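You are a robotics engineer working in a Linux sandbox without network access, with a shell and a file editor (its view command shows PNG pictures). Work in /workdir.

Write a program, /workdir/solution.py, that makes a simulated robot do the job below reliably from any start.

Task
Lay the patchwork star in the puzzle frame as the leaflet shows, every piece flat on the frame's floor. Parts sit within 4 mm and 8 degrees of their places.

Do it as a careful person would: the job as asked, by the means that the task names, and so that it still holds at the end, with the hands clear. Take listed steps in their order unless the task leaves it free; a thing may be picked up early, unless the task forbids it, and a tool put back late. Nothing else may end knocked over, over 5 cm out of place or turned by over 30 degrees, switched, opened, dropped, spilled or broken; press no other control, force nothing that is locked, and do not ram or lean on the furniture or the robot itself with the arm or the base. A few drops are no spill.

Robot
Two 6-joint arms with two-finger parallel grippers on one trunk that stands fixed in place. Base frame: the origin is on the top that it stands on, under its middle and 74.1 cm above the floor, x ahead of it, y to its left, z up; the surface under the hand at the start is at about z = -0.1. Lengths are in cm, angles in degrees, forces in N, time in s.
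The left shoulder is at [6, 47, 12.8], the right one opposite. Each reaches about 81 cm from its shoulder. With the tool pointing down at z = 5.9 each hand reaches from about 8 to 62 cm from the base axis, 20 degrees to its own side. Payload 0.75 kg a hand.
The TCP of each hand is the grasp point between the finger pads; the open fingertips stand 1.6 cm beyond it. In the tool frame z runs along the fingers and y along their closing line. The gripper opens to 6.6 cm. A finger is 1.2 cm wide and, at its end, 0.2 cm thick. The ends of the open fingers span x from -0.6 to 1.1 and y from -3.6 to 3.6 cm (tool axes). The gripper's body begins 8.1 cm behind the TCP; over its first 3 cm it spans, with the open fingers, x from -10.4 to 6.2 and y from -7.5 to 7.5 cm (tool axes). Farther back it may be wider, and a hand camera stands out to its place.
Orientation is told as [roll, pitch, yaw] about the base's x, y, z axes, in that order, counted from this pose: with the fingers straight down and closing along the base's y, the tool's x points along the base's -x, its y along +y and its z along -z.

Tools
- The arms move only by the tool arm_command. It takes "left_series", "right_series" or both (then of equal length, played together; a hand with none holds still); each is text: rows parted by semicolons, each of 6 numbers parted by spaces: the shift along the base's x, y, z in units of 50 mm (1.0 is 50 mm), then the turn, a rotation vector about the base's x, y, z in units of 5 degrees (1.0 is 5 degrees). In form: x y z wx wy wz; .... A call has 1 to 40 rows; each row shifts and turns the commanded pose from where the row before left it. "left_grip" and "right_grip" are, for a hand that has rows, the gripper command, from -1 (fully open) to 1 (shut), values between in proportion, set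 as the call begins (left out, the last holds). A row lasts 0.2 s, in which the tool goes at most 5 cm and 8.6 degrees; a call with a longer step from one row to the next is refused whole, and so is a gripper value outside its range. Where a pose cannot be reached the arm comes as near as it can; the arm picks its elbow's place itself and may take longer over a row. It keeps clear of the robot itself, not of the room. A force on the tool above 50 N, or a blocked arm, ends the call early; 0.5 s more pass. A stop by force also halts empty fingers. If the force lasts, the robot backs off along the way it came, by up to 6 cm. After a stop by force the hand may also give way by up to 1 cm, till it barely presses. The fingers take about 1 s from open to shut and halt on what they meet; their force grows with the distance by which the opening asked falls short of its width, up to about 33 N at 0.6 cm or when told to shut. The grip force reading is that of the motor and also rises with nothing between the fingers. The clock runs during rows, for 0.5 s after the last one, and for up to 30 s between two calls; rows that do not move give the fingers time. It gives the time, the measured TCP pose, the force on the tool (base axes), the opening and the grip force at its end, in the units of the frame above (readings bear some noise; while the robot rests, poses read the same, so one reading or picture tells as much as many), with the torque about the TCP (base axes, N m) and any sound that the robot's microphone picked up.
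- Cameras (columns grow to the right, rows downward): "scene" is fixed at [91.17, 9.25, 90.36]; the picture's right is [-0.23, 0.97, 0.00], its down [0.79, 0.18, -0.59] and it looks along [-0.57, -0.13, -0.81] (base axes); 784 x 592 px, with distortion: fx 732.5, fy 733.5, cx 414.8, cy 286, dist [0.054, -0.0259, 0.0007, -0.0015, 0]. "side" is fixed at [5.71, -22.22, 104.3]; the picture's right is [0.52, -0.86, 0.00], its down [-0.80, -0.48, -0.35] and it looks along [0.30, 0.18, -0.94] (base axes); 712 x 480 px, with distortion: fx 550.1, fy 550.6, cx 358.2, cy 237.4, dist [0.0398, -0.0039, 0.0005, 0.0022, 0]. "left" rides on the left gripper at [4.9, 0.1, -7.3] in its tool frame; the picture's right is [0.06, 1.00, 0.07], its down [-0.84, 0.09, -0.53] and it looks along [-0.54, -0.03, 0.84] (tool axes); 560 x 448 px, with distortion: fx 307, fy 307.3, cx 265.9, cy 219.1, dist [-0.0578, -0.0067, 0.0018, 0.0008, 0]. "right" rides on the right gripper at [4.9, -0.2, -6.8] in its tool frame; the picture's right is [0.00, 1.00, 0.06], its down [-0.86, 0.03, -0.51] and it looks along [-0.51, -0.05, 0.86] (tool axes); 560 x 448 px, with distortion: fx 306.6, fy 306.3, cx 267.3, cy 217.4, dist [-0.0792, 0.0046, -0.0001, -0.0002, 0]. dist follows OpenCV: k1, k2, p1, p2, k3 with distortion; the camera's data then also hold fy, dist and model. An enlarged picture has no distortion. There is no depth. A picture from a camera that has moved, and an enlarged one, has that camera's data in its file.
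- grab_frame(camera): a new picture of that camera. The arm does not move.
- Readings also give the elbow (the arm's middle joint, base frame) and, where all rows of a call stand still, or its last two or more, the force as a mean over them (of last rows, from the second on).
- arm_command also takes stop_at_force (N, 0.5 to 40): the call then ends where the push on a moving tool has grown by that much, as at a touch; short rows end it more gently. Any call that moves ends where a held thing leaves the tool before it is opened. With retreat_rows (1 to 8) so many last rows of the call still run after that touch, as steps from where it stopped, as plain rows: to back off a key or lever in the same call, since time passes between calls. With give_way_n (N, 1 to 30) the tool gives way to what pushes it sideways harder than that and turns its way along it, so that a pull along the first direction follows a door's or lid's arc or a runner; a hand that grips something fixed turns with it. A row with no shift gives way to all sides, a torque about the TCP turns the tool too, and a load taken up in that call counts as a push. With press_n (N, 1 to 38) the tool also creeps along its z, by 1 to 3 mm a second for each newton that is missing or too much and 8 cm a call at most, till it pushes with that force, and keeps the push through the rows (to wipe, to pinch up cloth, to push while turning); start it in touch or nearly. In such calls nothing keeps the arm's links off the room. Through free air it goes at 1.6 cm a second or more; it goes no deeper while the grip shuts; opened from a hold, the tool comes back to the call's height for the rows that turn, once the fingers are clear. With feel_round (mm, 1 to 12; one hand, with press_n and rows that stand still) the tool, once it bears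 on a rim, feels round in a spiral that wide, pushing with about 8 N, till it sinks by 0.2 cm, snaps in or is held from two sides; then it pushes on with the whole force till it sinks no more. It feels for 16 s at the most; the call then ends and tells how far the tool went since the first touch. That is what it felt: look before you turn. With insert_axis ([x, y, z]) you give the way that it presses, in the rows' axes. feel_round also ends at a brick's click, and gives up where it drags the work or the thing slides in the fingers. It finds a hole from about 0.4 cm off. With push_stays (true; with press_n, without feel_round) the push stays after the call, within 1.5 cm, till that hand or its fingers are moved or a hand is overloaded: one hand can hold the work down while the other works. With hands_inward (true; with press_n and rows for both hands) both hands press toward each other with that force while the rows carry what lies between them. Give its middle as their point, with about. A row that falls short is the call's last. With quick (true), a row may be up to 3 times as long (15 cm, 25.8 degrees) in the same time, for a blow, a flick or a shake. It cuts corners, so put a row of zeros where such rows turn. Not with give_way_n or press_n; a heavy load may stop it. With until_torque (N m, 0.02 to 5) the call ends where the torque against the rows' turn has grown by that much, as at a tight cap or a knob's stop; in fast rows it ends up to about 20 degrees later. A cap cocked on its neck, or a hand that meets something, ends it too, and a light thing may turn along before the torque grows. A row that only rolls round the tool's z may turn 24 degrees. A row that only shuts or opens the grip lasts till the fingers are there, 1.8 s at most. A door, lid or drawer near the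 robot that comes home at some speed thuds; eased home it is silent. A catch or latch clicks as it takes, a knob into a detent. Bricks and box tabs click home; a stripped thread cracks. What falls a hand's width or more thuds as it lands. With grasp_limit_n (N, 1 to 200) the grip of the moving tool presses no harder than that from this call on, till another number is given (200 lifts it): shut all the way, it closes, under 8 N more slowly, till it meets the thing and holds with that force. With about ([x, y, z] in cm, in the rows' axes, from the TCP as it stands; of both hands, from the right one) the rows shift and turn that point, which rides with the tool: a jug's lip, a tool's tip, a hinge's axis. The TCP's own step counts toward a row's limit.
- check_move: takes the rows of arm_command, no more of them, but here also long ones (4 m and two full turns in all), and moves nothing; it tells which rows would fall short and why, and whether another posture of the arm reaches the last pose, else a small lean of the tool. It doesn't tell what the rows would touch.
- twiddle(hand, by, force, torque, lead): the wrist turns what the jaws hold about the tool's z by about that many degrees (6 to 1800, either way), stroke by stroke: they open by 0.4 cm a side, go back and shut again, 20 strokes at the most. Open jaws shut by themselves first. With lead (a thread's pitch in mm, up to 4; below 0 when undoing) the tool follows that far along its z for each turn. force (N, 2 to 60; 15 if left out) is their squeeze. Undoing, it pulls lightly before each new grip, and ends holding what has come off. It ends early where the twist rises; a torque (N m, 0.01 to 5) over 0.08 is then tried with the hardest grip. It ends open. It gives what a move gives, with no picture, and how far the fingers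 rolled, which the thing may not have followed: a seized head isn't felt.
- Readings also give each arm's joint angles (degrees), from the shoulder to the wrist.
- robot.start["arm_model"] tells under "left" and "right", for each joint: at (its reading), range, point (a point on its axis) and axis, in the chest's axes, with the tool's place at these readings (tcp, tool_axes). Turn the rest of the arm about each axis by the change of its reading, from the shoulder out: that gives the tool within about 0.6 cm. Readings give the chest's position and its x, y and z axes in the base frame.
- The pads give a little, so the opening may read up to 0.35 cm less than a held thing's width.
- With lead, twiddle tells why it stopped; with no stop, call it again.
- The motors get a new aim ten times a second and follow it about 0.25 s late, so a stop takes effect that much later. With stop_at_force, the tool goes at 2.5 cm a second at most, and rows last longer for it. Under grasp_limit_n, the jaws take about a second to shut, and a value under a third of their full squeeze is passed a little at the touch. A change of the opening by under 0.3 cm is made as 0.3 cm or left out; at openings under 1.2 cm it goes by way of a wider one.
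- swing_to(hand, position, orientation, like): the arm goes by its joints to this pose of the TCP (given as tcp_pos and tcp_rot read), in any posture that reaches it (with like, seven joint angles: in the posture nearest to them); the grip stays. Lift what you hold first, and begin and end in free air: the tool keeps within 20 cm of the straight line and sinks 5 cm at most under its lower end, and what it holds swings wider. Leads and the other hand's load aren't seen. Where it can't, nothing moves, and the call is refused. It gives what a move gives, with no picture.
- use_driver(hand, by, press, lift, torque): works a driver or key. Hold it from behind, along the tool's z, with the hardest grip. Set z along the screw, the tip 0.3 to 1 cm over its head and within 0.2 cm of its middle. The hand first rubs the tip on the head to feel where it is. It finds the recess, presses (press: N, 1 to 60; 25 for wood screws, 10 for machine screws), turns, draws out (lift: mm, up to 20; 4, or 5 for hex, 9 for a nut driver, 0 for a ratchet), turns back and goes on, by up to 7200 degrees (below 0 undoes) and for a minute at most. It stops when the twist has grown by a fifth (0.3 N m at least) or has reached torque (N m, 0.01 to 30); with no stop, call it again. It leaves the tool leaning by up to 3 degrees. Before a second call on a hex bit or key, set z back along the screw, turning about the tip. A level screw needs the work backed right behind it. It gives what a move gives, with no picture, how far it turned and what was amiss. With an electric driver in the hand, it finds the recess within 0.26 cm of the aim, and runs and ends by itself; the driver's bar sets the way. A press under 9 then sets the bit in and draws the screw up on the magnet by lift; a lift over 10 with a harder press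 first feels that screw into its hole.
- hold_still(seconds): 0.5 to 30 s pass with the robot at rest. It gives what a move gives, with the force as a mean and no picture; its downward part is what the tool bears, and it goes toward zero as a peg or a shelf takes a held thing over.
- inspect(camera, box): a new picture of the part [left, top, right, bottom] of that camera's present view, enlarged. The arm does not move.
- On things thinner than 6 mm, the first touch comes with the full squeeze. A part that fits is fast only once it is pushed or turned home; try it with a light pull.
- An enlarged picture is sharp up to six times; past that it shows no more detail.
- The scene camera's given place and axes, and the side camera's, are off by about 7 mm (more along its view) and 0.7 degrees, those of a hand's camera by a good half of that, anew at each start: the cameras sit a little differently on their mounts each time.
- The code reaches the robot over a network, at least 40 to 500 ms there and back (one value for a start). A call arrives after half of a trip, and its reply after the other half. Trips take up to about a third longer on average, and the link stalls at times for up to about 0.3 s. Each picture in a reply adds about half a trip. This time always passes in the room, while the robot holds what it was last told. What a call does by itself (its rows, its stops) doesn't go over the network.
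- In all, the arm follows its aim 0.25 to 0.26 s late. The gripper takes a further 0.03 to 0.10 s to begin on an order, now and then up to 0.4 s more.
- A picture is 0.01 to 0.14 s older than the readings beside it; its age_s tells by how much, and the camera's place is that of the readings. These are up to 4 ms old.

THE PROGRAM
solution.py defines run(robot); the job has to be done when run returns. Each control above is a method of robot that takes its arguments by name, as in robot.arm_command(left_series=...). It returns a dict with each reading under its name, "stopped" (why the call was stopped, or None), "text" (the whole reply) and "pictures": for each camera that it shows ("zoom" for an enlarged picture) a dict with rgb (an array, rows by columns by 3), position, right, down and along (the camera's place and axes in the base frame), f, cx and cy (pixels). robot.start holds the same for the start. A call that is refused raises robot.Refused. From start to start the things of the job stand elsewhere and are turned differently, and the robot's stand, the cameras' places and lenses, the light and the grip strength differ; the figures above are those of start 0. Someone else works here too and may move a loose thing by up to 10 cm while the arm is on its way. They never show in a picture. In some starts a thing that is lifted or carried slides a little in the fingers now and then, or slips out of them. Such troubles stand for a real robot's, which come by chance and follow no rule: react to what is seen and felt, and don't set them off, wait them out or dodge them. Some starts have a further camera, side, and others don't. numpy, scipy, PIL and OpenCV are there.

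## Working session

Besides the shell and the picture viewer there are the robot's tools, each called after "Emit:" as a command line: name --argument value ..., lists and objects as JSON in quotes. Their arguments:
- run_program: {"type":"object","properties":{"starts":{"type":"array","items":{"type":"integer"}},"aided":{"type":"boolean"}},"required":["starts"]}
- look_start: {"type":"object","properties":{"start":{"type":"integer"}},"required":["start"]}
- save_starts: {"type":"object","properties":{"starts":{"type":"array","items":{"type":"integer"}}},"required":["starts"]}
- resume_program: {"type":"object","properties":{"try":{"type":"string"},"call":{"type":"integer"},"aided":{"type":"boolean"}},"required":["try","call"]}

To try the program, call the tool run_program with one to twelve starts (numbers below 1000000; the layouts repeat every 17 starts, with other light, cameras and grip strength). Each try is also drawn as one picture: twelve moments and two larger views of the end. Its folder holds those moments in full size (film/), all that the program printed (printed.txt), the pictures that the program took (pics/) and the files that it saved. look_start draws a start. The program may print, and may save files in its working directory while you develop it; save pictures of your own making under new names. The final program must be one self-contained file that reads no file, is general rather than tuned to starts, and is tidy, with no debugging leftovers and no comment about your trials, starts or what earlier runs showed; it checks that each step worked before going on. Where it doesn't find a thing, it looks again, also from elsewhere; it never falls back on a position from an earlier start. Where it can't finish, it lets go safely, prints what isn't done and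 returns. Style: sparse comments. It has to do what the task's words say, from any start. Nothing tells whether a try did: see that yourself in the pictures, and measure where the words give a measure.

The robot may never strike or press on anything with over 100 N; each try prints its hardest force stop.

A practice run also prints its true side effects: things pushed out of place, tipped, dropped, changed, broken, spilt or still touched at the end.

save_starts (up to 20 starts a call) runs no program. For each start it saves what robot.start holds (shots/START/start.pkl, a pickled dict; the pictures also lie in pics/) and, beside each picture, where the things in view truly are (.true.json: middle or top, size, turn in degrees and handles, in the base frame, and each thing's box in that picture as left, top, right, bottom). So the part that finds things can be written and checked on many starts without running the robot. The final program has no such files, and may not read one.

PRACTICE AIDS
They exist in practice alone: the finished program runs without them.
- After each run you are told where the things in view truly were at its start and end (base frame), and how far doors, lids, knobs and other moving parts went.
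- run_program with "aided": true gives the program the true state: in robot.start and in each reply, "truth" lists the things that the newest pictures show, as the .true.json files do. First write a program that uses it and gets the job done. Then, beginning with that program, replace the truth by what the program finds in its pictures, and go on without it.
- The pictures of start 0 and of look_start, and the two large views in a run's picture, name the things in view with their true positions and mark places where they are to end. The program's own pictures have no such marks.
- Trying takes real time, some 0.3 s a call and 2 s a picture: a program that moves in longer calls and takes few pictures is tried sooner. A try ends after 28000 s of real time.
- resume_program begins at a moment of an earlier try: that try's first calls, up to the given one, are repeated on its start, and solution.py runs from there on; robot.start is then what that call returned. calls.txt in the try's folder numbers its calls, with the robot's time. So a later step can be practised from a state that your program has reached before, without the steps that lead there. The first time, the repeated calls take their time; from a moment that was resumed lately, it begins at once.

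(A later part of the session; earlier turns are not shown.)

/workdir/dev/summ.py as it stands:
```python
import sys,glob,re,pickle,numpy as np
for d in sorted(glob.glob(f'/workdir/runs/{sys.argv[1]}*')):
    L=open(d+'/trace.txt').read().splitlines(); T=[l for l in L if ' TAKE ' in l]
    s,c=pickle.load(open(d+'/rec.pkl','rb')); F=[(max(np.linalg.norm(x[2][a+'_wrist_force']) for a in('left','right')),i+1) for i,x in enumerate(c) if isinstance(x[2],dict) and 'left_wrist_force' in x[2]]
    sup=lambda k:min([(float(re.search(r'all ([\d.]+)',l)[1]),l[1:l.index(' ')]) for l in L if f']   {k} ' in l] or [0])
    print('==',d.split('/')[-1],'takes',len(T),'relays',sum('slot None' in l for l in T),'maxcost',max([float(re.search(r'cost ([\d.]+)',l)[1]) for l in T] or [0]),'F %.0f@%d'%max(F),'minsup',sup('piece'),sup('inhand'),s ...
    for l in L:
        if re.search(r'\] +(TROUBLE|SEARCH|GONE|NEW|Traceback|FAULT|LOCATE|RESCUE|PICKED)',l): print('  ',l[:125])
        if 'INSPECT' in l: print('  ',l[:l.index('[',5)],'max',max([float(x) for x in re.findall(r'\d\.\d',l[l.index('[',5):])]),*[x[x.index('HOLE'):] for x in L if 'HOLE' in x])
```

```bash
cd /workdir; cat src/e_scene.py src/f_plan.py
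```

```text
class Scene:
    """The frame and the pieces as last seen. Each sight of the frame also calibrates the arm, by a Kalman filter
    whose state is both arms' errors, the frame's place and yaw, and the size of a cell."""

    def __init__(self, arms):
        self.arms = arms
        self.room = Room()
        self.cell = 4.5
        self.frame = None
        self.pieces = []
        self.lost_at = {kind: deque(maxlen=2) for kind in COUNTS}
        self.tints = defaultdict(list)
        self.sightings = defaultdict(list)
        self.cov = np.diag(np.r_[Arm.ERRORS, Arm.ERRORS, 0, 0, 1.0, 0, 0.06] ** 2)
        self.sighted_from = {arm: arm.read for arm in arms}

    @property
    def table_z(self):
        return self.frame.pose[2, 3] - FRAME_HEIGHT * self.cell if self.frame else 0.0

    def place_of(self, slot, shift=np.zeros(3)):
        return self.frame.pose @ pose((slot.place[:3, 3] + shift) * self.cell, slot.place[:3, :3])

    def in_frame(self, place):
        return np.abs(apply(inverse(self.frame.pose), place[:3, 3])[:2]).max() < FRAME_OUTER * self.cell

    def frame_doubt(self, shift):
        return np.diag(np.r_[np.zeros(len(self.cov) - 5), shift, shift, 0, min(5 * shift, 6) * DEG, 0] ** 2)

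    def sight_frame(self, arm, view, guess=None, shift=0.0):
        """Fits the frame and what lies in it, where it was or at a guess. False if the picture disagrees."""
        end = (self.arms.index(arm) + 1) * len(Arm.ERRORS)
        moved = step_between(self.sighted_from[arm], arm.read)
        keep, fresh = np.ones(len(self.cov)), np.zeros(len(self.cov))
        keep[end - 6:end] = np.exp(-0.03 - norm(moved[:3]) / 15 - norm(moved[3:]))
        fresh[end - 6:end] = Arm.PASSING ** 2
        cov = self.cov * np.outer(keep, keep) + np.diag(fresh * (1 - keep ** 2)) + self.frame_doubt(shift)
        frame = Body("frame", self.frame.pose if guess is None else guess)
        laid = {piece: Body(piece.kind, frame.pose @ inverse(self.frame.pose) @ piece.pose)
                for piece in self.pieces if self.in_frame(piece.pose)}

        tool, middle = arm.pose[:3, 3], frame.pose[:3, 3]
        slopes = np.zeros((6, len(cov)))
        slopes[:, end - len(Arm.ERRORS):end] = arm.effects(arm.read)
        slopes[:3, -5:] = -np.c_[np.eye(3), np.cross(UP, tool - middle), view.pose[:3, 3] - middle]
        slopes[5, -2] = -1
        doubt = slopes @ cov @ slopes.T
        fitted = copy(view)
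        spreads = {frame: np.zeros((6, 6))} | {body: spread_of(0.05, 0.01, 0.2, 1) for body in laid.values()}
        reach = (30, 12, 4) if np.trace(doubt) > 0.2 else (14, 4)
        edges, remaining = fit(fitted, spreads, [], self.cell, reach, np.linalg.cholesky(doubt), tool)
        good = np.concatenate([edge.good for edge in edges.values()])
        if good.sum() < 12 or max(good.mean(), edges[frame].support() * (edges[frame].sides_found() > 3)) < 0.65:
            return False
        if guess is not None and edges[frame].sides_found() < 5:
            return False
        surprise = step_between(arm.pose, fitted.pose @ inverse(arm.camera.seat))
        if not shift and surprise @ np.linalg.solve(doubt, surprise) > 30:
            return self.sight_frame(arm, view, shift=0.5)

        gain = cov @ slopes.T @ np.linalg.inv(doubt)
        self.cov = cov - gain @ (doubt - remaining) @ gain.T
        into, cell = inverse(frame.pose), self.cell
        seen = into @ fitted.pose
        arm.errors[-6:] *= keep[end - 1]
        for _ in range(3):
            camera = frame.pose @ pose(seen[:3, 3] * self.cell / cell, seen[:3, :3])
            change = gain @ step_between(arm.pose, camera @ inverse(arm.camera.seat))
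            for each, part in zip(self.arms, change[:-5].reshape(2, -1)):
                each.errors += part
            frame.pose = stepped(frame.pose, np.r_[change[-5:-2], UP * change[-2]])
            self.cell *= 1 + change[-1]
        for piece, body in laid.items():
            piece.pose = frame.pose @ inverse(self.frame.pose) @ piece.pose
        self.frame, self.sighted_from[arm], view.pose = frame, arm.read, arm.pose @ arm.camera.seat
        view.tied_to_frame = True
        return True

    def spot_frame(self, arm, view):
        """Looks for the frame anywhere in the picture."""
        if self.frame and self.sight_frame(arm, view):
            return True
        scales = (1,) if self.pieces else (0.92, 1, 1.08)
        for guess in frame_guesses(view, self.table_z + FRAME_HEIGHT * self.cell, self.cell, scales):
            if self.frame:
                before = yaw_of(self.frame.pose)
                guess = flat(*guess[:3, 3], before + wrap(yaw_of(guess) - before, np.pi / 2))
            if self.sight_frame(arm, view, guess, shift=3):
                return True
        return False

    def resting_height(self, place):
        if self.in_frame(place):
            return self.frame.pose[2, 3] + (THICKNESS - FRAME_DEPTH) * self.cell
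        return self.table_z + THICKNESS * self.cell + 0.3

    def around(self, piece):
        return [self.frame, *(other for other in self.pieces if other is not piece)]

    def measure(self, view, piece):
        """The pose of a piece near where it is thought to be, lying flat if that fits the picture; else None."""
        guess, others = piece.pose, self.around(piece)
        level = flat(*guess[:2, 3], self.resting_height(guess), yaw_of(guess))
        spread = spread_of(0.5, 0.02, 0.2, 10) if self.in_frame(guess) else spread_of(0.5, 0.4, 0.8, 10)
        best = refit(view, piece.kind, level, others, self.cell, spread, 0.7)
        unmoved = self.in_frame(guess) and piece in self.pieces and norm(best.body.pose[:3, 3] - guess[:3, 3]) < 0.15
        for start, spread, doubt in ((level, spread, 1.5), (guess, spread_of(0.5, 0.5, 12, 10), 0.8)):
            if best.support() < (0.6 if unmoved else 0.85):
                other = refit(view, piece.kind, start, others, self.cell, spread, doubt)
                if other.support() > best.support() + 0.12:
                    best = other
        plain = best.support() > 0.72 and best.sides_found() > 2 and coloured_right(view, best.body, self.cell)
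        return best.body.pose if best.share > 0.52 and (plain or unmoved and best.support() > 0.6) else None

    def visibility(self, view, piece):
        knob = apply(piece.pose, [UP * KNOB_HEIGHT * self.cell])
        if view.slant(knob)[0] > 50 * DEG or not view.shows(knob)[0]:
            return 0
        return Edges(view, piece, [self.frame, *self.pieces], self.cell, 1).share

    def update(self, view, kinds=()):
        """Measures the pieces in plain sight, forgets those that are gone and looks for the missing ones.
        Returns the pieces that it saw."""
        seen = []
        for piece in list(self.pieces):
            distance, share = norm(piece.pose[:3, 3] - view.pose[:3, 3]), self.visibility(view, piece)
            if share < 0.55 or distance > 1.4 * piece.seen_from or self.in_frame(piece.pose) and not view.tied_to_frame:
                continue
            found = self.measure(view, piece)
            if found is not None:
                piece.pose, piece.seen_from, piece.misses = found, distance, 0
                seen.append(piece)
            elif share > 0.7:
                piece.misses += 1 if coloured_right(view, piece, self.cell) else 3
            if piece.misses > 2:
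                self.forget(piece)
        wanted = [kind for kind in COUNTS if kind in kinds or self.missing(kind)]
        for kind, guess in piece_guesses(view, self.table_z + 0.35 * self.cell, self.cell, wanted):
            guess = pose(view.on_level(view.project(guess[None, :3, 3]), self.resting_height(guess))[0], guess[:3, :3])
            found = None if self.taken(kind, guess) else self.measure(view, Body(kind, guess))
            if found is not None and not self.taken(kind, found) and self.credible(view, Body(kind, found)):
                seen.append(Body(kind, found, norm(found[:3, 3] - view.pose[:3, 3])))
                self.pieces.append(seen[-1])
        for piece in seen:
            self.tints[piece.kind].append(tint_of(view, piece, self.cell))
            if self.in_frame(piece.pose):
                self.gauge_lean(view, piece)
        return seen

    def gauge_lean(self, view, piece):
        """Tilts a piece whose knob keeps leaning; its outline alone hardly shows that."""
        piece.axis = unit(piece.axis + knob_axis(view, piece, self.cell))
        if piece.axis[2] < np.cos((5.7 if piece.kind in ("red", "blue") else 4.2) * DEG):
            piece.pose = stepped(piece.pose, np.r_[0, 0, 0, np.cross(piece.pose[:3, 2], piece.axis)])

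    def credible(self, view, piece):
        """Whether a piece lies low, unlike a drawing on the leaflet: by the map, or as seen from two directions."""
        ray = unit(piece.pose[:3, 3] - view.pose[:3, 3])
        for place, other_ray in self.sightings[piece.kind]:
            same = norm(place[:3, 3] - piece.pose[:3, 3]) < 1.2 and abs(wrap(yaw_of(place) - yaw_of(piece.pose), piece.period)) < 0.15
            if same and norm(ray - other_ray) > 0.3 and self.room.rules_out(piece.pose):
                self.room.mark_low(self.room.near(piece, self.cell, 2))
        self.sightings[piece.kind].append((piece.pose, ray))
        return not self.room.rules_out(piece.pose)

    def locate(self, views, piece):
        """A piece that fell near this one's place, however it lies; None if the views do not show it."""
        tint = np.median(self.tints[piece.kind] or [(0, 0)], 0) @ [1, 1j]
        near = np.r_[piece.pose[:2, 3], self.table_z]
        place = Silhouettes(views, piece.kind, tint, self.around(piece), self.cell, near, self.room).best()
        return None if place is None or not 0 < place[2, 3] - near[2] < 6 else Body(piece.kind, place)

    def lies_flat(self, piece):
        return tilt_of(piece.pose) < 6 * DEG and abs(piece.pose[2, 3] - self.resting_height(piece.pose)) < 0.6

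    def forget(self, piece):
        self.pieces.remove(piece)
        self.lost_at[piece.kind].appendleft(piece.pose[:3, 3])

    def take_stock(self, views):
        """Keeps the pieces that most views agree on and maps the room round them."""
        for view in views:
            self.update(view, COUNTS)
        votes = Counter(piece for piece, view in product(self.pieces, views)
                        if self.visibility(view, piece) > 0.55 and self.measure(view, piece) is not None)
        self.room.add(views, self.table_z, self.frame, [piece for piece in votes if votes[piece] > 1], self.cell,
                      [arm.chain.shoulder for arm in self.arms])
        self.pieces = []
        for piece, _ in votes.most_common():
            if self.room.rules_out(piece.pose):
                self.lost_at[piece.kind].append(piece.pose[:3, 3])
            elif self.missing(piece.kind):
                self.pieces.append(piece)

    def taken(self, kind, place):
        """Whether something known is already where a piece seems to be."""
        x, y, z = apply(inverse(self.frame.pose), place[:3, 3]) / self.cell
        in_wall = FRAME_INNER - 0.2 < max(abs(x), abs(y)) < FRAME_OUTER + 0.2 and z < 0.12 - 0.2 * tilt_of(place)
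        outline = Body(kind, place).footprint(self.cell)
        return in_wall or any(
            gap_between(outline, piece.footprint(self.cell)) < -0.8 if piece.kind == kind
            else norm(piece.pose[:3, 3] - place[:3, 3]) < 0.3 * self.cell for piece in self.pieces)

    def missing(self, kind):
        return sum(piece.kind == kind for piece in self.pieces) < COUNTS[kind]

    def in_the_way(self, slot, piece):
        outline = Body(slot.kind, self.place_of(slot)).footprint(self.cell)
        return [other for other in self.pieces
                if other is not piece and gap_between(outline, other.footprint(self.cell)) < -0.3]

    def offset(self, piece, slot, shift=np.zeros(3)):
        """How far a piece is from its slot: across, in height, in tilt and in yaw."""
        local = inverse(self.place_of(slot, shift)) @ piece.pose
        return np.abs([norm(local[:2, 3]), local[2, 3], tilt_of(local), wrap(yaw_of(local), piece.period)])

    def nearly_in(self, piece, slot):
        return (self.offset(piece, slot) < (0.7, 0.3, 4 * DEG, 12 * DEG)).all()

    def occupant(self, slot):
        for piece in [piece for piece in self.pieces if piece.kind == slot.kind]:
            across, height, tilt, yaw = self.offset(piece, slot)
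            if across + yaw < 0.34 and height < 0.15 and tilt < 2.5 * DEG and yaw < 5 * DEG:
                return piece
        return None

    def clearance(self, piece):
        """The gap between a piece and the place of the middle square."""
        return gap_between(piece.footprint(self.cell), Body("yellow", self.frame.pose).footprint(self.cell))

    def hemmed_in(self, slot):
        return any(kind == "yellow" for kind in [slot.kind, *(p.kind for p in self.pieces if self.in_frame(p.pose))])

    def leeway(self, kind, places):
        """The gap that a piece would have to the nearest neighbour or wall, at each of these places."""
        outlines = OUTLINES[kind] * self.cell @ np.swapaxes(places[..., :2, :2], -1, -2) + places[..., None, :2, 3]
        walls = [apply(self.frame.pose, raised(wall) * self.cell)[:, :2] for wall in WALLS]
        return np.min([gap_between(outlines, other) for other in walls + [p.footprint(self.cell) for p in self.pieces]], 0)

    def entry(self, slot):
        """Where a piece goes down on its way into the slot: amid the room that its neighbours leave."""
        steps = np.linspace(-1, 1, 13)
        trials = np.array(list(product(steps, steps, steps[::2])))
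        places = (self.place_of(slot, slot.outward + slot.offset * (not self.hemmed_in(slot)))
                  @ pose(trials * (0.15, 0.15, 0), about("z", trials[:, 2] * 1.5 * DEG)))
        return places[np.argmax(np.minimum(self.leeway(slot.kind, places), 0.45) - 0.05 * norm(trials) ** 2)]

    def home(self, slot):
        return self.entry(slot) if self.hemmed_in(slot) else self.place_of(slot, slot.outward)


YAWS = np.radians(np.arange(0, 360, 10))
LEANS = np.radians([0, -10, 10, -20, 20, -28, 30])
PAD = np.array([0.28, 0, 0.9])
GRIP_HEIGHT = 0.26
GRIP_OPENING = 2.5
GRIPPER_BODY = raised(rim_points(np.array([[-10.4, -7.5], [6.5, -7.5], [6.5, 7.5], [-10.4, 7.5]]), 0, 4), -8.1)
Plan = namedtuple("Plan", "cost arm piece grip place slot")


class Planner:
    """Chooses arms, grips, viewpoints and paths."""

    def __init__(self, scene):
        self.scene, self.room = scene, scene.room
        self.failed_grips = []

    @staticmethod
    def body_points(tools):
        return GRIPPER_BODY @ np.swapaxes(tools[..., :3, :3], -1, -2) + tools[..., None, :3, 3]

    def crowding(self, tools):
        return 0.5 * np.maximum(self.room.intrusion(self.body_points(tools)) + 1, 0) ** 2

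    def viewpoint(self, arm, target, distance, yaw, slant=0.0):
        """A tool pose that has the target in the free part of the picture, from farther off if need be."""
        axes = tool_axes(yaw + YAWS[:, None], np.radians(np.arange(-20, 51, 10)))
        rays = axes @ unit(np.array([-0.36, 0, 1]))
        farther = np.arange(0, 37, 3).reshape(-1, 1, 1)
        tools = pose(target - (distance + farther)[..., None] * rays - axes @ arm.camera.seat[:3, 3], axes)
        askew = (np.arccos(-rays[..., 2]) - slant) / 0.6
        cost = (arm.chain.strain(tools) + wrap(YAWS)[:, None] ** 2 + askew ** 2 + 5 * askew ** 4 + 0.6 * farther
                + self.crowding(tools) + np.maximum(self.scene.table_z + 9 - tools[..., 2, 3], 0) * 100)
        if np.isinf(cost.min()):
            raise Trouble("no view of that place is in reach")
        return tools.reshape(-1, 4, 4)[cost.argmin()]

    def path(self, arm, goal):
        """Readings that lead to the goal, bowed away from whatever stands near the way."""
        path = arm.chain.arc(arm.read, arm.reading_at(goal))
        bow = np.sin(np.pi * eased(len(path)))[:, None]
        options = []
        for shift in product((0, -4, 4, -9, 9), (0, -6, 6), (0, 8)):
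            tools = shifted(path, bow * shift)
            options.append((self.crowding(tools).max() + np.minimum(arm.chain.strain(tools), 60).mean()
                            + 0.05 * norm(np.multiply(shift, (1, 1, 4))), tools))
        return min(options, key=itemgetter(0))[1]

    def grips(self):
        return pose(UP * GRIP_HEIGHT * self.scene.cell, tool_axes(YAWS[:, None], LEANS)) @ pose(-PAD)

    def awkwardness(self, arm, piece, tools):
        """The cost of tool poses that hold the piece at one place, from posture, things close by and past failures."""
        cell, middle = self.scene.cell, tools.reshape(-1, 4, 4)[:, :3, 3].mean(0)
        cost = np.maximum(arm.chain.strain(tools), arm.chain.strain(shifted(tools, 6 * UP))) + self.crowding(tools)
        for other in self.scene.pieces:
            if other is not piece and norm(other.pose[:3, 3] - middle) < 6.5:
                knob = apply(other.pose, UP * KNOB_HEIGHT * cell) - tools[..., :3, 3]
                x, y, z = np.einsum("...i,...ij->j...", knob, tools[..., :3, :3])
                depth = np.maximum(1.6 - z, 0)
                room = np.hypot(np.maximum(np.abs(x - PAD[0]) - 0.5 - 0.3 * depth, 0),
                                np.maximum(np.abs(y) - GRIP_OPENING / 2 - 0.15 - 0.41 * depth, 0))
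                cost = cost + 12 * np.maximum(KNOB_RADIUS * cell + 0.7 - room, 0) ** 2
        for by_arm, failed in self.failed_grips:
            if norm(failed[:2, 3] - middle[:2]) < 2.5:
                cost = cost + 1.6 * ramp(tools[..., :3, 0] @ failed[:3, 0], -0.3, 1) + 0.4 * (by_arm is arm)
        return cost

    def grip_costs(self, arm, piece, place):
        return self.awkwardness(arm, piece, place @ self.grips()) + 0.2 * np.abs(LEANS / 0.35) + 0.4 * (LEANS / 0.35) ** 4

    def places(self, piece, slot):
        return [self.scene.place_of(slot) @ flat(0, 0, 0, yaw) for yaw in np.arange(0, 6, piece.period)]

    def stops(self, piece):
        """Free places for setting a piece down: on the bare table, or in the middle of the frame."""
        scene, cell = self.scene, self.scene.cell
        others = [other for other in scene.pieces if other is not piece]
        radius = norm(piece.outline).max() * cell
        spots = self.room.bare_spots([scene.frame, *others], cell, radius + 0.5)
        stops = sorted(raised(spots, scene.table_z + THICKNESS * cell), key=lambda stop: abs(stop[1]) + 0.3 * abs(stop[0] - 25))
        middle = np.r_[scene.frame.pose[:2, 3], scene.resting_height(scene.frame.pose)]
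        free = all(gap_between(circle(radius, 16) + middle[:2], other.footprint(cell)) > 0.7 for other in others)
        return stops[:60] + [middle] * free

    def direct(self, piece, slot):
        plans = []
        for arm in self.scene.arms:
            taking = self.grip_costs(arm, piece, piece.pose)
            for place in self.places(piece, slot):
                cost = taking + self.grip_costs(arm, piece, place)
                way = 0.01 * norm(place[:3, 3] - piece.pose[:3, 3]) + 0.05 * abs(wrap(yaw_of(place) - yaw_of(piece.pose)))
                plans.append(Plan(cost.min() + way, arm, piece, self.grips().reshape(-1, 4, 4)[cost.argmin()], place, slot))
        plan = min(plans, key=itemgetter(0))
        return plan._replace(cost=np.inf) if self.scene.in_the_way(slot, piece) else plan

    def by_way_of_a_stop(self, piece, slot):
        """A plan to set the piece down where it can be taken again, turned or by the other arm."""
        arms = self.scene.arms
        turned = (np.arange(len(YAWS))[:, None] + np.arange(len(YAWS))) % len(YAWS)
        taking = {arm: self.grip_costs(arm, piece, piece.pose) for arm in arms}
        laying = {arm: np.min([self.grip_costs(arm, piece, place) for place in self.places(piece, slot)], 0) if slot else 0
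                  for arm in arms}
        plans = [Plan(np.inf, None, piece, None, None, None)]
        for stop in self.stops(piece):
            there = {arm: self.grip_costs(arm, piece, pose(stop))[turned] for arm in arms}
            onward = np.min([(there[arm] + laying[arm]).min((1, 2)) for arm in arms], 0)
            way = 0.01 * (norm(stop - piece.pose[:3, 3]) + norm(stop - self.scene.frame.pose[:3, 3]))
            for arm in arms:
                cost = there[arm] + taking[arm] + onward[:, None, None]
                yaw, *grip = np.unravel_index(cost.argmin(), cost.shape)
                plans.append(Plan(cost.min() + way + 2, arm, piece, self.grips()[tuple(grip)], flat(*stop, YAWS[yaw]), None))
        return min(plans, key=itemgetter(0))

    def next_move(self, pieces, slots):
        """The easiest move of the best pairing of pieces and slots; a piece astray in the frame goes first."""
        for piece, slot in product(pieces, slots):
            if self.scene.nearly_in(piece, slot) and not self.scene.in_the_way(slot, piece):
                pieces, slots = [piece], [slot]
        plans = [[self.direct(piece, slot) for slot in slots] for piece in pieces]
        pairs = zip(*linear_sum_assignment([[min(plan.cost, 5) for plan in row] for row in plans]))
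        plan = min((plans[row][column] for row, column in pairs),
                   key=lambda plan: (not self.scene.in_frame(plan.piece.pose), plan.cost))
        blocking = self.scene.in_the_way(plan.slot, plan.piece)
        if blocking:
            plan = self.by_way_of_a_stop(max(blocking, key=lambda piece: piece.pose[2, 3]), None)
        elif plan.cost > 2.5:
            plan = min(plan, self.by_way_of_a_stop(plan.piece, plan.slot), key=itemgetter(0))
        if plan.cost > 55:
            self.scene.forget(plan.piece)
            raise Trouble(f"a {plan.piece.kind} piece or its place is out of reach")
        return plan

    def face_grips(self, piece):
        """Grips on a piece's two faces: the cost, the tool's pose as it comes and once it holds, and the slant from
        which the piece falls flat when let go."""
        cell = self.scene.cell
        for normal, offset in zip(*sides(piece.outline)):
            far = piece.outline[piece.outline @ normal < 0].mean(0) * cell
            depth = min(norm(far) - KNOB_RADIUS * cell - 0.4, 1.9)
            point, yaw = np.r_[far - unit(far) * (depth - 0.7), -THICKNESS * cell / 2], np.arctan2(*-normal[::-1])
            slant = pose(rotation=about("y", -min(np.arctan2(offset, 0.17) - 12 * DEG, 55 * DEG)) @ about("z", -yaw))
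            for aside, skew, side in product(np.radians([-30, -15, 0, 15, 30]), np.radians([-20, 0, 20]), (UP, -UP)):
                out = about("z", yaw + aside)[:, 0]
                pads = pose(point, np.c_[np.cross(out, side), side, -out])
                yield (1 + 2 * (1.9 - depth) ** 2 + 2 * abs(skew) + 6 * abs(aside),
                       pads @ pose(rotation=about("x", skew)) @ pose(-PAD), pads @ pose(-PAD), slant)

    def stooping(self, arm, piece, tools):
        """Like awkwardness, for tool poses that lean so far that the gripper's body comes near the table or a knob."""
        body, ground = self.body_points(tools), self.scene.frame.pose[2, 3]
        for other in self.scene.pieces:
            knob = apply(other.pose, UP * KNOB_HEIGHT * self.scene.cell)
            ground = np.maximum(ground, knob[2] - np.maximum(norm(body[..., :2] - knob[:2]) - 3.5, 0))
        return (self.awkwardness(arm, piece, tools) + 3 * np.maximum(ground + 1.2 - body[..., 2], 0).max(-1) ** 2
                + 4 * (1 + tools[..., 2, 2]))

    def rescue(self, piece, arms):
        """A plan to take a fallen piece by its knob or its faces and stand it on a free place, if there is a way."""
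        cell = self.scene.cell
        by_knob = [(4 * (1 + grip[2, 2]), grip, grip, pose()) for grip in self.grips().reshape(-1, 4, 4)]
        costs, comings, grips, slants = map(np.array, zip(*by_knob, *self.face_grips(piece)))
        taking = np.array([costs + self.stooping(arm, piece, piece.pose @ comings) for arm in arms])
        which, best = np.unravel_index(taking.argmin(), taking.shape)
        gripped = Body(piece.kind, piece.pose @ comings[best] @ inverse(grips[best]))
        lift = max(-(apply(slants[best], raised(piece.outline, -THICKNESS))[:, 2].min() + THICKNESS) * cell - 0.25, 0)
        plan = Plan(25, arms[which], gripped, grips[best], None, None)
        for stop in self.stops(piece):
            places = pose(stop + UP * lift, about("z", YAWS)) @ slants[best]
            cost = taking.min() + self.stooping(plan.arm, piece, places @ plan.grip) + 0.03 * abs(stop[1])
            plan = min(plan, plan._replace(cost=cost.min(), place=places[cost.argmin()]), key=itemgetter(0))
        return plan

    def toppling(self, piece, arm):
        """The way of the shut fingers that pull over a piece which stands on its knob."""
        cell = self.scene.cell
        foot = apply(piece.pose, UP * KNOB_HEIGHT * cell)
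        points = apply(piece.pose, raised(rim_points(piece.outline * 0.65, 0, 3), -THICKNESS) * cell)
        levers = (points - foot) * (1, 1, 0)
        room = self.scene.leeway("green", pose(points + 1.5 * unit(levers)))
        best = np.argmax(2 * points[:, 2] + np.clip(room, -2, 1) - np.abs(norm(levers) - 2.2))
        out = unit(levers[best])
        pivot = foot + out * KNOB_RADIUS * cell
        tips = np.array([turn(np.cross(UP, out) * angle) @ (points[best] - 0.35 * UP - pivot)
                         for angle in np.radians(np.arange(0, 46, 3))])
        tools = pose(pivot + tips[tips[:, 2] > min(1.1, tips[0, 2] - 0.3)], tool_axes(YAWS[:, None])) @ pose(-PAD - 0.7 * UP)
        costs = self.awkwardness(arm, piece, tools).max(1)
        if costs.min() > 25:
            raise Trouble(f"a fallen {piece.kind} piece is out of reach")
        return tools[costs.argmin()]

    def onward(self, plan, held, slots):
        """The plan made anew for a piece that is already in the fingers."""
        grip = inverse(held.pose)
        options = [(0, place, slot) for slot in slots if slot.kind == held.kind and not self.scene.in_the_way(slot, held)
                   for place in self.places(held, slot)]
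        options += [(4 + 0.01 * abs(stop[1]), flat(*stop, yaw), None) for stop in self.stops(held) for yaw in YAWS[::4]]
        plans = [Plan(cost + self.awkwardness(plan.arm, held, place @ grip), plan.arm, plan.piece, grip, place, slot)
                 for cost, place, slot in options]
        return min([plan._replace(cost=20, place=plan.piece.pose, slot=None), *plans], key=itemgetter(0))
```

```bash
cd /workdir; cat src/g_job.py
```

```text
class Job:
    CARRY = 4.2

    def __init__(self, robot):
        self.arms = [Arm(robot, "left"), Arm(robot, "right")]
        self.scene = Scene(self.arms)
        self.planner = Planner(self.scene)
        self.slots = []
        self.out = sorted(self.arms, key=lambda arm: -abs(arm.read[1, 3]))
        self.held = self.fallen = self.plan = None
        self.layings, self.faults = Counter(), Counter()
        self.sought = set()
        self.blocked = False
        self.setbacks = (Trouble, robot.Refused)

    def travel(self, arm, goal):
        """Takes the hand to a pose above the work, with the other arm out of the way."""
        self.park(but=arm)
        self.out = [arm]
        self.cross(arm, goal)

    def cross(self, arm, goal):
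        level = self.scene.table_z + (1 + 0.55 * (self.held is not None)) * self.scene.cell + 3
        if arm.pose[2, 3] < level - 0.5:
            arm.glide(shifted(arm.pose, UP * (level - arm.pose[2, 3])), 1.2)
        above = shifted(goal, UP * max(level - goal[2, 3], 0))
        arm.trace(self.planner.path(arm, above))
        if goal[2, 3] < level - 0.3:
            arm.glide(goal, 1.0)

    def park(self, but=None):
        for arm in [arm for arm in self.out if arm is not but]:
            self.cross(arm, pose(arm.chain.shoulder + (24, 0, 12), TOOL_DOWN))
            self.out.remove(arm)

    def aim_camera(self, arm, target, distance, yaw=None, slant=0.0):
        yaw = arm.yaw if yaw is None else yaw
        self.travel(arm, self.planner.viewpoint(arm, np.asarray(target, float), distance, yaw, slant))

    def look_at(self, arm, *where):
        self.aim_camera(arm, *where)
        return self.sight_held(arm) if self.held else arm.look()

    def sweep(self, arm, yaw, distance):
        """Takes the camera over the arm's half of the table, stop by stop."""
        side = np.sign(arm.chain.shoulder[1])
        for x, y in ((22, 52), (42, 52), (42, 33), (22, 33), (22, 14), (42, 14), (34, -3)):
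            self.aim_camera(arm, (x, side * y, 0), distance, side * yaw)
            yield arm.picture(), arm.read

    def find_frame(self, arm):
        """Looks for the frame where it was, then all round that place."""
        last = self.scene.frame.pose[:3, 3] if self.scene.frame else np.array([34.0, 0, 2])
        for index, (x, y) in enumerate(((0, 0), (0, -9), (9, 0), (0, 9), (-9, 0), (0, -20), (0, 20))):
            heading = np.arctan2(*(last - arm.chain.shoulder)[1::-1]) + 0.8 * (-1) ** index
            if self.scene.spot_frame(arm, self.look_at(arm, last + (x, y, 0), 30, heading if index else None)):
                return
        raise Trouble("the frame is not to be seen")

    def calibrate(self, arm, views):
        for distance, turn_by in views:
            middle = self.scene.frame.pose[:3, 3]
            heading = np.arctan2(*(middle - arm.chain.shoulder)[1::-1])
            if not self.scene.spot_frame(arm, self.look_at(arm, middle, distance, heading + turn_by * DEG, 20 * DEG)):
                self.find_frame(arm)

    def read_leaflet(self, arm):
        middle = self.scene.frame.pose[:3, 3]
        for (x, y), distance in product(((24, -8), (24, 6), (24, -22), (32, -8), (14, -8)), (28, 20)):
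            self.slots = read_leaflet(self.look_at(arm, middle + (x, y, 6), distance, 0.0, 55 * DEG))
            if self.slots:
                return
        raise Trouble("the leaflet could not be read")

    def prepare(self):
        pictures = []
        for arm in self.arms:
            taken, readings = zip(*self.sweep(arm, -90 * DEG, 36))
            arm.camera = HandCamera(taken, readings, arm.opening)
            pictures += [(arm, picture) for picture in taken]
            self.find_frame(arm)
            self.calibrate(arm, ((27, -70), (38, 0), (27, 80)))
        self.scene.take_stock([arm.view_of(picture) for arm, picture in pictures])
        self.read_leaflet(self.arms[-1])
        for arm in self.arms[::-1]:
            self.calibrate(arm, ((17, 30), (17, -120)))

    def survey(self, arm, target, *how):
        """Looks at a place and brings the scene up to date. Returns the pieces seen."""
        view = self.look_at(arm, target, *how)
        if self.scene.in_frame(pose(target)) and not self.scene.sight_frame(arm, view):
            raise Trouble("the frame is not where it was")
        return self.scene.update(view)

    def search(self, kind):
        """Looks for a missing piece where it was last, then over the whole table."""
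        scene = self.scene
        place = next(iter(scene.lost_at[kind]), scene.frame.pose[:3, 3])
        arms = sorted(self.arms, key=lambda arm: norm(arm.chain.shoulder - place) - 20 * (arm in self.out))
        for distance, yaw, slant in ((27, arms[0].yaw / DEG, 0), (27, 90, 25), (27, -90, 25), (19, 0, 20), (19, 180, 20)):
            self.survey(arms[0], place, distance, yaw * DEG, slant * DEG)
            if not scene.missing(kind):
                return
        for yaw, arm in product((0, 70 * DEG), arms):
            for picture, _ in self.sweep(arm, yaw, 28):
                scene.update(arm.view_of(picture))
                if not scene.missing(kind):
                    return
        scene.lost_at[kind].rotate()
        self.sought.add(kind)
        self.fallen = Body(kind, pose(place))
        raise Trouble(f"a {kind} piece is not to be found")

    def look_round(self, arm, piece, distance):
        """Looks from four sides for a piece that fell."""
        place, views = piece.pose[:3, 3], []
        heading = np.arctan2(*(place - arm.chain.shoulder)[1::-1])
        for yaw in np.radians([135, 45, -45, -135]) * (-1 if wrap(arm.yaw - heading) < 0 else 1):
            views.append(self.look_at(arm, place, distance, heading + yaw, 30 * DEG))
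            self.scene.sight_frame(arm, views[-1])
        if not any(view.tied_to_frame for view in views):
            self.find_frame(arm)
        return self.scene.locate(views, piece)

    def rescue(self):
        """Finds the piece that fell and picks it up, unless it lies flat."""
        arm = self.out[-1]
        piece = self.look_round(arm, self.fallen, 28)
        if piece and not self.scene.lies_flat(piece):
            self.fallen, arm = piece, self.planner.rescue(piece, self.arms).arm
        piece = piece and self.look_round(arm, piece, 19)
        if piece and self.scene.lies_flat(piece):
            self.scene.pieces.append(piece)
        elif piece:
            self.plan = self.planner.rescue(piece, [arm])
            if self.plan.place is None:
                if tilt_of(piece.pose) > 120 * DEG:
                    self.topple(arm, piece)
                raise Trouble(f"a fallen {piece.kind} piece offers no grip")
            self.pick_up(self.plan)
        self.fallen = None

    def topple(self, arm, piece):
        way = self.planner.toppling(piece, arm)
        arm.grip(0)
        self.travel(arm, shifted(way[0], 3 * UP))
        for height in (1, 0):
            arm.settle(shifted(way[0], height * UP), within(0.2, 0.13, 3, 5), 5)
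        arm.trace([arm.reading_at(tool) for tool in way])
        arm.glide(shifted(arm.pose, 4 * UP))

    def pick_up(self, plan):
        arm, tool = plan.arm, plan.piece.pose @ plan.grip
        arm.grip(GRIP_OPENING + 0.3)
        self.travel(arm, tool @ pose(-4 * UP))
        for back in (2.5, 1.2, 0):
            arm.settle(tool @ pose(-back * UP), within(0.13, 0.13, 1.5, 1.5), 6)
        arm.grip(0)
        if arm.opening < Arm.EMPTY:
            raise Trouble("the fingers missed the fallen piece")
        self.held, self.fallen = Body(plan.piece.kind, inverse(plan.grip)), None
        arm.glide(shifted(arm.pose, 7 * UP), 1.2)
        self.travel(arm, self.goal(7.5))

    def approach(self):
        """Plans a move and looks closely at its piece, until plan and picture agree. None if no move is left."""
        scene, seen, looker = self.scene, [], None
        for attempt in range(8):
            slots = self.due_slots()
            if not slots:
                return None
            kind, laid = slots[0].kind, [scene.occupant(slot) for slot in self.slots if slot not in slots]
            pieces = [piece for piece in scene.pieces if piece.kind == kind and piece not in laid]
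            if scene.missing(kind) and not (pieces and kind in self.sought):
                self.search(kind)
                continue
            plan = self.planner.next_move(pieces, slots)
            if plan.arm is looker and plan.piece in seen:
                return plan
            looker, plan.piece.seen_from = plan.arm, np.inf
            yaw = yaw_of((plan.piece.pose @ plan.grip)[:3, :3] @ TOOL_DOWN) + max(attempt - 2, 0)
            seen = self.survey(looker, plan.piece.pose[:3, 3], 19, yaw, 15 * DEG)
        raise Trouble("no piece shows clearly enough to be taken")

    def take(self, plan):
        arm, piece, scene = plan.arm, plan.piece, self.scene
        self.planner.failed_grips.append((arm, piece.pose @ plan.grip))
        self.travel(arm, piece.pose @ shifted(plan.grip, 3.3 * UP))
        arm.grip(GRIP_OPENING)
        for _ in range(3):
            before = piece.pose
            self.sight_piece(arm, piece, spread_of(0.3, 0.3, 0.5 + tilt_of(before) / DEG / 3, 2))
            arm.settle(piece.pose @ shifted(plan.grip, 2.2 * UP), within(0.15, 0.4, 1.5, 1.5))
            if norm(piece.pose[:3, 3] - before[:3, 3]) < 0.3:
                break
        scene.forget(piece)
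        self.fallen = piece
        arm.settle(piece.pose @ plan.grip, within(0.13, 0.13, 1.2, 1.5), 8)
        if arm.amiss(piece.pose @ plan.grip, within(0.35, 0.4, 5, 10)).any():
            raise Trouble("the fingers did not get round the knob")
        arm.grip(0)
        if abs(arm.opening - 2 * KNOB_RADIUS * scene.cell) > 0.5:
            raise Trouble("the fingers missed the knob")
        self.sight_piece(arm, piece, spread_of(0.2, 0.05, 1, 3))
        self.held, self.fallen = Body(piece.kind, inverse(arm.pose) @ piece.pose), None
        self.planner.failed_grips.pop()

    def sight_piece(self, arm, piece, spread):
        edges = refit(arm.look(), piece.kind, piece.pose, self.scene.around(piece), self.scene.cell, spread, 2 * spread[0, 0])
        if edges.support() < 0.6 or edges.sides_found() < 2:
            raise Trouble("the piece is not where it was")
        piece.pose = edges.body.pose

    def holds_knob(self):
        return self.held is not None and self.held.pose[2, 2] < -0.5

    def sight_held(self, arm):
        """Measures how the piece sits in the fingers. Returns the view of everything else."""
        view, cell, held = arm.look(), self.scene.cell, self.held
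        if arm.opening < Arm.EMPTY:
            raise Trouble("the piece has left the fingers")
        if self.holds_knob():
            fits = {scale: refit(view, held.kind, arm.pose @ held.pose, [], cell, slides(held.pose, scale), 0.1 + 0.16 * scale)
                    for scale in (1, 2.5, 5)}
            edges = fits[max(fits, key=lambda scale: fits[scale].merit - 0.03 * scale)]
            if edges.support() >= 0.5:
                held.pose = inverse(arm.pose) @ edges.body.pose
            elif self.plan.slot:
                raise Trouble("the piece is not in the fingers as it was")
        view.clear = view.without([Body(held.kind, arm.pose @ held.pose)], cell)
        return view

    def sight_work(self, arm):
        if not self.scene.sight_frame(arm, self.sight_held(arm)):
            raise Trouble("the frame is not where it was")

    def goal(self, height, home=False):
        """The tool's pose that has the held piece at this height over where it goes down, or over its home."""
        place, slot = self.plan.place, self.plan.slot
        if slot:
            aim = self.scene.home(slot) if home else self.scene.entry(slot)
            yaw = yaw_of(place) - yaw_of(aim)
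            place = aim @ flat(0, 0, 0, yaw - wrap(yaw, self.held.period))
        goal = shifted(place, height * UP) @ inverse(self.held.pose)
        if self.plan.arm.chain.room(goal).min() < -10 * DEG:
            raise Trouble("the place is out of reach with this grip")
        return goal

    def lay(self):
        """Lowers the piece clear of its neighbours, then slides it home just above the frame's floor."""
        arm, slot, scene = self.plan.arm, self.plan.slot, self.scene
        if arm.amiss(self.goal(0, home=True), within(0.9, 0.4, 3.5, 14)).any():
            self.travel(arm, self.goal(self.CARRY))
            self.sight_work(arm)
            arm.settle(self.goal(self.CARRY - 0.6), within(0.2, 0.4, 1.5, 1))
            arm.glide(self.goal(THICKNESS * scene.cell + 0.8))
            self.sight_work(arm)
            self.lower(arm, scene.hemmed_in(slot) or scene.leeway(slot.kind, scene.entry(slot)) < 0.15)
        if slot.offset.any():
            arm.settle(self.goal(0.17, home=True), within(0.07, 0.13, 1.5, 0.7), 8)
        arm.settle(self.goal(0.1, home=True), within(0.25, 0.16, 3, 3), 3)
        self.layings[slot] += 1
        self.faults[slot] = 0
        self.release(arm)

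    def lower(self, arm, tight):
        """Takes the piece down past its neighbours' edges; lifts and aims it anew if it comes to rest on one."""
        rim, exact = THICKNESS * self.scene.cell, 0.05 if tight else 0.1
        for _ in range(3):
            arm.settle(self.goal(rim + (0.2 if tight else 0.3)), within(exact, 0.13, 0.9, 0.6), 20)
            arm.inch(self.goal(rim - 0.25), within(exact, 0.15, 1.2, 0.5))
            arm.settle(self.goal(0.25), within(0.15, 0.18, 1.5, 0.8), 4, until_touch=True)
            if tight:
                self.sight_work(arm)
            piece = arm.pose @ self.held.pose
            heights = apply(piece, raised(self.held.outline) * self.scene.cell)[:, 2] - self.scene.resting_height(piece)
            if heights.mean() < 0.6 * rim and heights.max() < rim - 0.15:
                return
            arm.rise(0.5)
            arm.settle(self.goal(rim + 0.5), within(0.2, 0.2, 1.5, 1), 5)
            self.sight_work(arm)
        self.blocked = True
        self.layings.clear()
        self.planner.failed_grips.append((arm, arm.pose))
        raise Trouble("the piece does not go down into its place")

    def set_down(self):
        arm = self.plan.arm
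        self.travel(arm, self.goal(self.CARRY))
        (self.sight_work if self.scene.in_frame(self.plan.place) else self.sight_held)(arm)
        arm.glide(self.goal(1.5))
        arm.glide(self.goal(0.5))
        arm.settle(self.goal(0.05), within(0.3, 0.12, 2, 3), 3)
        self.release(arm)

    def let_go(self, arm):
        arm.relax()
        arm.grip(max(GRIP_OPENING, min(arm.opening + 1, Arm.OPEN)))
        if tilt_of(arm.pose) < 145 * DEG:
            arm.glide(arm.pose @ pose(-3 * UP))
        above = shifted(arm.pose, 3.3 * UP)
        arm.glide(above)
        arm.settle(above, within(1, 1, 5, 5), 3)
        arm.grip(Arm.OPEN)

    def release(self, arm):
        """Lets go, backs off and looks at how the piece lies."""
        piece, self.held = Body(self.held.kind, arm.pose @ self.held.pose), None
        self.scene.pieces.append(piece)
        if tilt_of(piece.pose) > 10 * DEG:
            self.scene.forget(piece)
            self.fallen = piece
        self.scene.cov += self.scene.frame_doubt(0.1)
        self.let_go(arm)
        if not self.fallen:
            self.survey(arm, piece.pose[:3, 3], 18, None, 15 * DEG)

    def due_slots(self):
        """The open slots of the leaflet's present step, with those whose piece is doubtful or crowds the empty middle."""
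        scene, slots = self.scene, []
        for slot in self.slots:
            piece = scene.occupant(slot)
            if not piece or self.faults[slot] > 1 or (self.layings[slot] < 3 and not scene.occupant(self.slots[-1])
                                                      and scene.clearance(piece) < 0.09):
                slots.append(slot)
        return [slot for slot in slots if slot.kind == slots[0].kind]

    def inspect(self):
        """Looks closely at every piece in the frame, twice. True if the star is complete."""
        scene, arm, self.blocked = self.scene, self.out[-1], False
        unseen = {piece: 2 for piece in scene.pieces if scene.in_frame(piece.pose)}
        for piece in unseen:
            piece.seen_from = np.inf
        for index in range(16):
            target = 0.7 * [*unseen, scene.frame][0].pose[:3, 3] + 0.3 * scene.frame.pose[:3, 3]
            seen = self.survey(arm, target, 19, index * 100 * DEG, 10 * DEG)
            unseen = Counter({piece: unseen[piece] for piece in unseen if piece in scene.pieces}) - Counter(seen)
            if not unseen:
                self.faults.update(self.due_slots())
                return not self.due_slots()
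        raise Trouble("not every piece could be checked")

    def recover(self, in_a_row):
        """Takes stock after a setback: what is in the fingers, and where the frame is."""
        arm = self.out[-1]
        if self.held:
            arm.grip(0)
        if self.held and arm.opening < Arm.EMPTY:
            place = np.r_[arm.pose[:2, 3], self.scene.resting_height(arm.pose)]
            self.scene.lost_at[self.held.kind].appendleft(place)
            self.held, self.fallen = None, Body(self.held.kind, pose(place))
        if self.held and in_a_row > 2:
            self.plan = self.plan._replace(place=self.plan.piece.pose, slot=None)
            return
        if not self.held:
            self.let_go(arm)
        self.find_frame(arm)
        if self.holds_knob():
            self.plan = self.planner.onward(self.plan, self.held, [] if self.blocked else self.due_slots())

    def build(self):
        in_a_row = 0
        for _ in range(90):
            try:
                if in_a_row:
                    self.recover(in_a_row)
                if self.fallen:
                    self.rescue()
                if not self.held:
                    if (self.blocked or not self.due_slots()) and self.inspect():
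                        return
                    self.plan = self.approach()
                    if self.plan:
                        self.take(self.plan)
                if self.held:
                    (self.lay if self.plan.slot else self.set_down)()
                in_a_row = 0
            except self.setbacks:
                in_a_row += 1
                if in_a_row > 5:
                    raise
        raise Trouble("the pieces do not stay in their places")

    def withdraw(self):
        """Puts back what is still in the fingers and takes the hands away."""
        if self.held:
            self.plan = self.plan._replace(place=self.plan.piece.pose, slot=None)
            with suppress(*self.setbacks):
                self.set_down()
        for _ in range(2):
            with suppress(*self.setbacks):
                for arm in self.out:
                    if arm.opening < Arm.OPEN - 1:
                        self.let_go(arm)
                self.park()


def run(robot):
    job = Job(robot)
    try:
        job.prepare()
        job.build()
        print("The star is laid.")
    except job.setbacks as trouble:
        unlaid = Counter(slot.kind for slot in job.slots if not job.scene.occupant(slot)) if job.slots else COUNTS
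        print(f"Not finished: {trouble}. Pieces not in place: {dict(unlaid)}.")
    finally:
        job.withdraw()
```

```bash
cd /workdir; diff -rq src src_v6; python dev/summ.py 031 | cut -c1-160; cat dev/t.sh; sed -n 1,20p src/d_arm.py
```

```text
== 031_start1003 takes 23 relays 0 maxcost 1.92 F 8@323 minsup (0.98, '138') (0.93, '311') (0.95, '150') first red pieces 17 [855 1793s] real 2027 cpu 48 pics 1
   [853 1783s] INSPECT True  max 2.2 HOLE 1.5 HOLE 1.1 HOLE 1.4 HOLE 1.4 HOLE 1.2
== 031_start1004 takes 27 relays 3 maxcost 2.76 F 9@941 minsup (0.75, '455') (0.78, '699') (0.0, '399') first red pieces 17 [1032 2031s] real 2282 cpu 53 pics 1
   [392 758s] TROUBLE the fingers missed the knob
   [405 792s]   LOCATE white [ 27.81 -20.2    0.76] (27.33 -18.58 0.98 y-42 t2.8) vs truth [-0.78 -0.2   0.12] -0.2 tilt 0
   [413 814s]   LOCATE white [ 27.33 -17.08   0.75] (27.40 -18.54 0.99 y-41 t1.5) vs truth [-0.71 -0.17  0.13] 0.7 tilt 0
   [1029 2018s] INSPECT True  max 2.1 HOLE 1.1 HOLE 1.4 HOLE 0.8 HOLE 1.2
== 031_start1005 takes 20 relays 0 maxcost 1.6 F 8@343 minsup (0.83, '241') (0.78, '605') (0.91, '364') first red pieces 17 [799 1542s] real 1826 cpu 45 pics 15
   [784 1486s] INSPECT False  max 2.6 HOLE 1.3
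   [797 1533s] INSPECT True  max 2.8 HOLE 1.3
== 031_start1006 takes 21 relays 0 maxcost 0.82 F 7@159 minsup (0.93, '453') (0.9, '787') (0.76, '312') first blue pieces 17 [831 1512s] real 1780 cpu 48 pics 1
   [601 1072s] TROUBLE the piece is not where it was
   [614 1103s]   LOCATE red [25.92  7.19  0.65] (26.01 7.85 1.68 y120 t4.4) vs truth [ 0.18 -0.09  0.16] 1.0 tilt 0
   [622 1124s]   LOCATE red [26.01  7.35  0.67] (25.94 7.79 1.56 y119 t5.8) vs truth [ 0.11 -0.14  0.03] 0.1 tilt 0
   [829 1503s] INSPECT True  max 2.0 HOLE 1.1 HOLE 1.5 HOLE 1.3 HOLE 1.2 HOLE 1.2
== 031_start1007 takes 26 relays 0 maxcost 1.72 F 8@261 minsup (0.87, '283') (0.89, '442') (0.9, '455') first red pieces 17 [1013 2011s] real 2303 cpu 50 pics 1
   [143 326s] TROUBLE the piece is not where it was
   [187 427s]   GONE green (42.67 -37.62 1.11 y50 t0.2)
   [187 427s]   NEW green (41.34 -34.84 1.00 y49 t0.1)
   [1011 2002s] INSPECT True  max 2.4 HOLE 0.9 HOLE 0.8 HOLE 1.3 HOLE 1.0 HOLE 1.0
== 031_start1010 takes 25 relays 0 maxcost 2.15 F 8@868 minsup (0.87, '214') (0.89, '814') (0.96, '77') first red pieces 17 [884 1640s] real 1901 cpu 49 pics 17
   [325 629s]   NEW white (27.52 -19.40 0.54 y-27 t0.1)
   [325 629s]   GONE white (26.63 -17.01 0.89 y-27 t0.2)
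   [881 1625s] INSPECT True  max 2.9 HOLE 1.0 HOLE 1.4 HOLE 1.5 HOLE 1.2
== 031_start1014 takes 26 relays 0 maxcost 2.2 F 8@567 minsup (0.76, '663') (0.76, '791') (0.9, '271') first red pieces 17 [922 1836s] real 2073 cpu 50 pics 178
   [242 508s] TROUBLE the piece is not where it was
   [250 536s]   GONE white (25.48 -40.70 0.88 y-35 t0.0)
   [250 536s]   NEW white (33.79 -42.78 0.98 y-36 t0.0)
   [920 1827s] INSPECT True  max 2.7 HOLE 1.5 HOLE 1.0
== 031_start1015 takes 30 relays 6 maxcost 3.35 F 12@1023 minsup (0.97, '1010') (0.85, '1018') (0.9, '177') first red pieces 17 [1083 2225s] real 2411 cpu 54 pi
   [895 1818s] TROUBLE no piece shows clearly enough to be taken
   [1081 2216s] INSPECT True  max 2.1 HOLE 1.5 HOLE 0.9 HOLE 1.2
== 031_start1016 takes 21 relays 1 maxcost 2.5 F 11@344 minsup (0.96, '107') (0.84, '785') (0.94, '790') first red pieces 17 [822 1868s] real 2112 cpu 45 pics 1
   [819 1855s] INSPECT True  max 2.8 HOLE 0.6 HOLE 1.1 HOLE 1.2 HOLE 1.1
== 031_start1017 takes 19 relays 1 maxcost 3.12 F 11@249 minsup (0.76, '511') (0.78, '553') (0.0, '258') first red pieces 17 [798 1632s] real 1866 cpu 48 pics 1
   [250 535s] TROUBLE the fingers did not get round the knob
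   [264 572s]   LOCATE white [ 16.3  -29.96   1.05] (16.43 -30.78 0.81 y175 t5.4) vs truth [0.28 0.05 0.18] 0.1 tilt 0
   [272 594s]   LOCATE white [ 15.43 -29.78   1.05] (16.41 -30.72 0.84 y175 t4.5) vs truth [0.26 0.11 0.21] -0.1 tilt 0
   [795 1619s] INSPECT True  max 3.0 HOLE 0.8 HOLE 1.4 HOLE 1.3 HOLE 1.3
== 031_start1018 takes 24 relays 4 maxcost 2.64 F 11@480 minsup (0.93, '466') (0.9, '473') (0.91, '740') first red pieces 17 [916 1660s] real 1933 cpu 48 pics 1
   [67 182s] TROUBLE the piece is not where it was
   [111 275s]   GONE green (41.61 -47.99 1.30 y10 t0.1)
   [111 275s]   NEW green (39.71 -42.39 1.21 y14 t0.1)
   [914 1654s] INSPECT True  max 2.8 HOLE 0.3 HOLE 0.8 HOLE 1.2 HOLE 1.0
== 031_start1019 takes 34 relays 1 maxcost 2.52 F 8@771 minsup (0.75, '558') (0.89, '1114') (0.85, '336') first red pieces 17 [1146 2137s] real 2477 cpu 67 pics
   [340 618s]   GONE white (43.52 -2.33 2.48 y-28 t0.4)
   [340 618s] SEARCH white [43.52 -2.33  2.48]
   [342 621s]   NEW white (43.37 -2.43 2.32 y-28 t0.0)
   [567 1068s] TROUBLE the piece is not where it was
   [581 1096s]   LOCATE white [42.14 -2.05  1.51] (42.35 -1.79 2.40 y-28 t2.9) vs truth [-0.12 -0.18  0.17] -0.3 tilt 0
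   [589 1114s]   LOCATE white [41.85 -2.29  1.48] (42.27 -1.77 2.45 y-28 t3.2) vs truth [-0.2  -0.16  0.23] -0.2 tilt 0
   [1031 1888s] TROUBLE the piece is not where it was
   [1045 1918s]   LOCATE blue [40.86 -4.01  1.47] (41.32 -3.87 2.27 y18 t2.9) vs truth [-0.33 -0.02  0.04] 1.1 tilt 0
   [1053 1944s]   LOCATE blue [40.32 -3.37  1.46] (41.30 -3.94 2.32 y17 t1.1) vs truth [-0.34 -0.09  0.1 ] -0.1 tilt 0
   [1143 2125s] INSPECT True  max 2.1 HOLE 0.8 HOLE 1.0 HOLE 1.1 HOLE 1.0 HOLE 1.1
#!/bin/bash
awk -F'[][ ]' -v a=$2 -v b=$3 '$2>=a && $2<=b' /workdir/runs/$1/trace.txt | sed -E 's/ [0-9]+s\]/]/; s/ +/ /g' | cut -c1-${4:-140}
def tool_axes(yaw, lean=0.0):
    """Fingers down, closing across the yaw direction and leaning along it."""
    return about("z", yaw) @ about("y", -lean) @ TOOL_DOWN


def eased(count):
    return (1 - np.cos(np.linspace(0, np.pi, count + 1)[1:])) / 2


class Chain:
    """Closed-form kinematics of waist, shoulder, elbow and a three-axis wrist."""

    JOINTS = [0, 1, 3, 4, 5, 6]
    COMFORT = np.radians([[-150, 150], [-90, 66], [32, 180], [-60, 60], [25, 120], [-165, 165]])
    BASE_SPHERES = (-11, 15.5), (4, 7)

    def __init__(self, model, chest):
        at = np.radians(model["at"])[self.JOINTS]
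        points, axes = np.array(model["point"])[self.JOINTS], np.array(model["axis"])[self.JOINTS]
        tool = Rotation.from_matrix(np.array(model["tool_axes"]).T).as_matrix()
```

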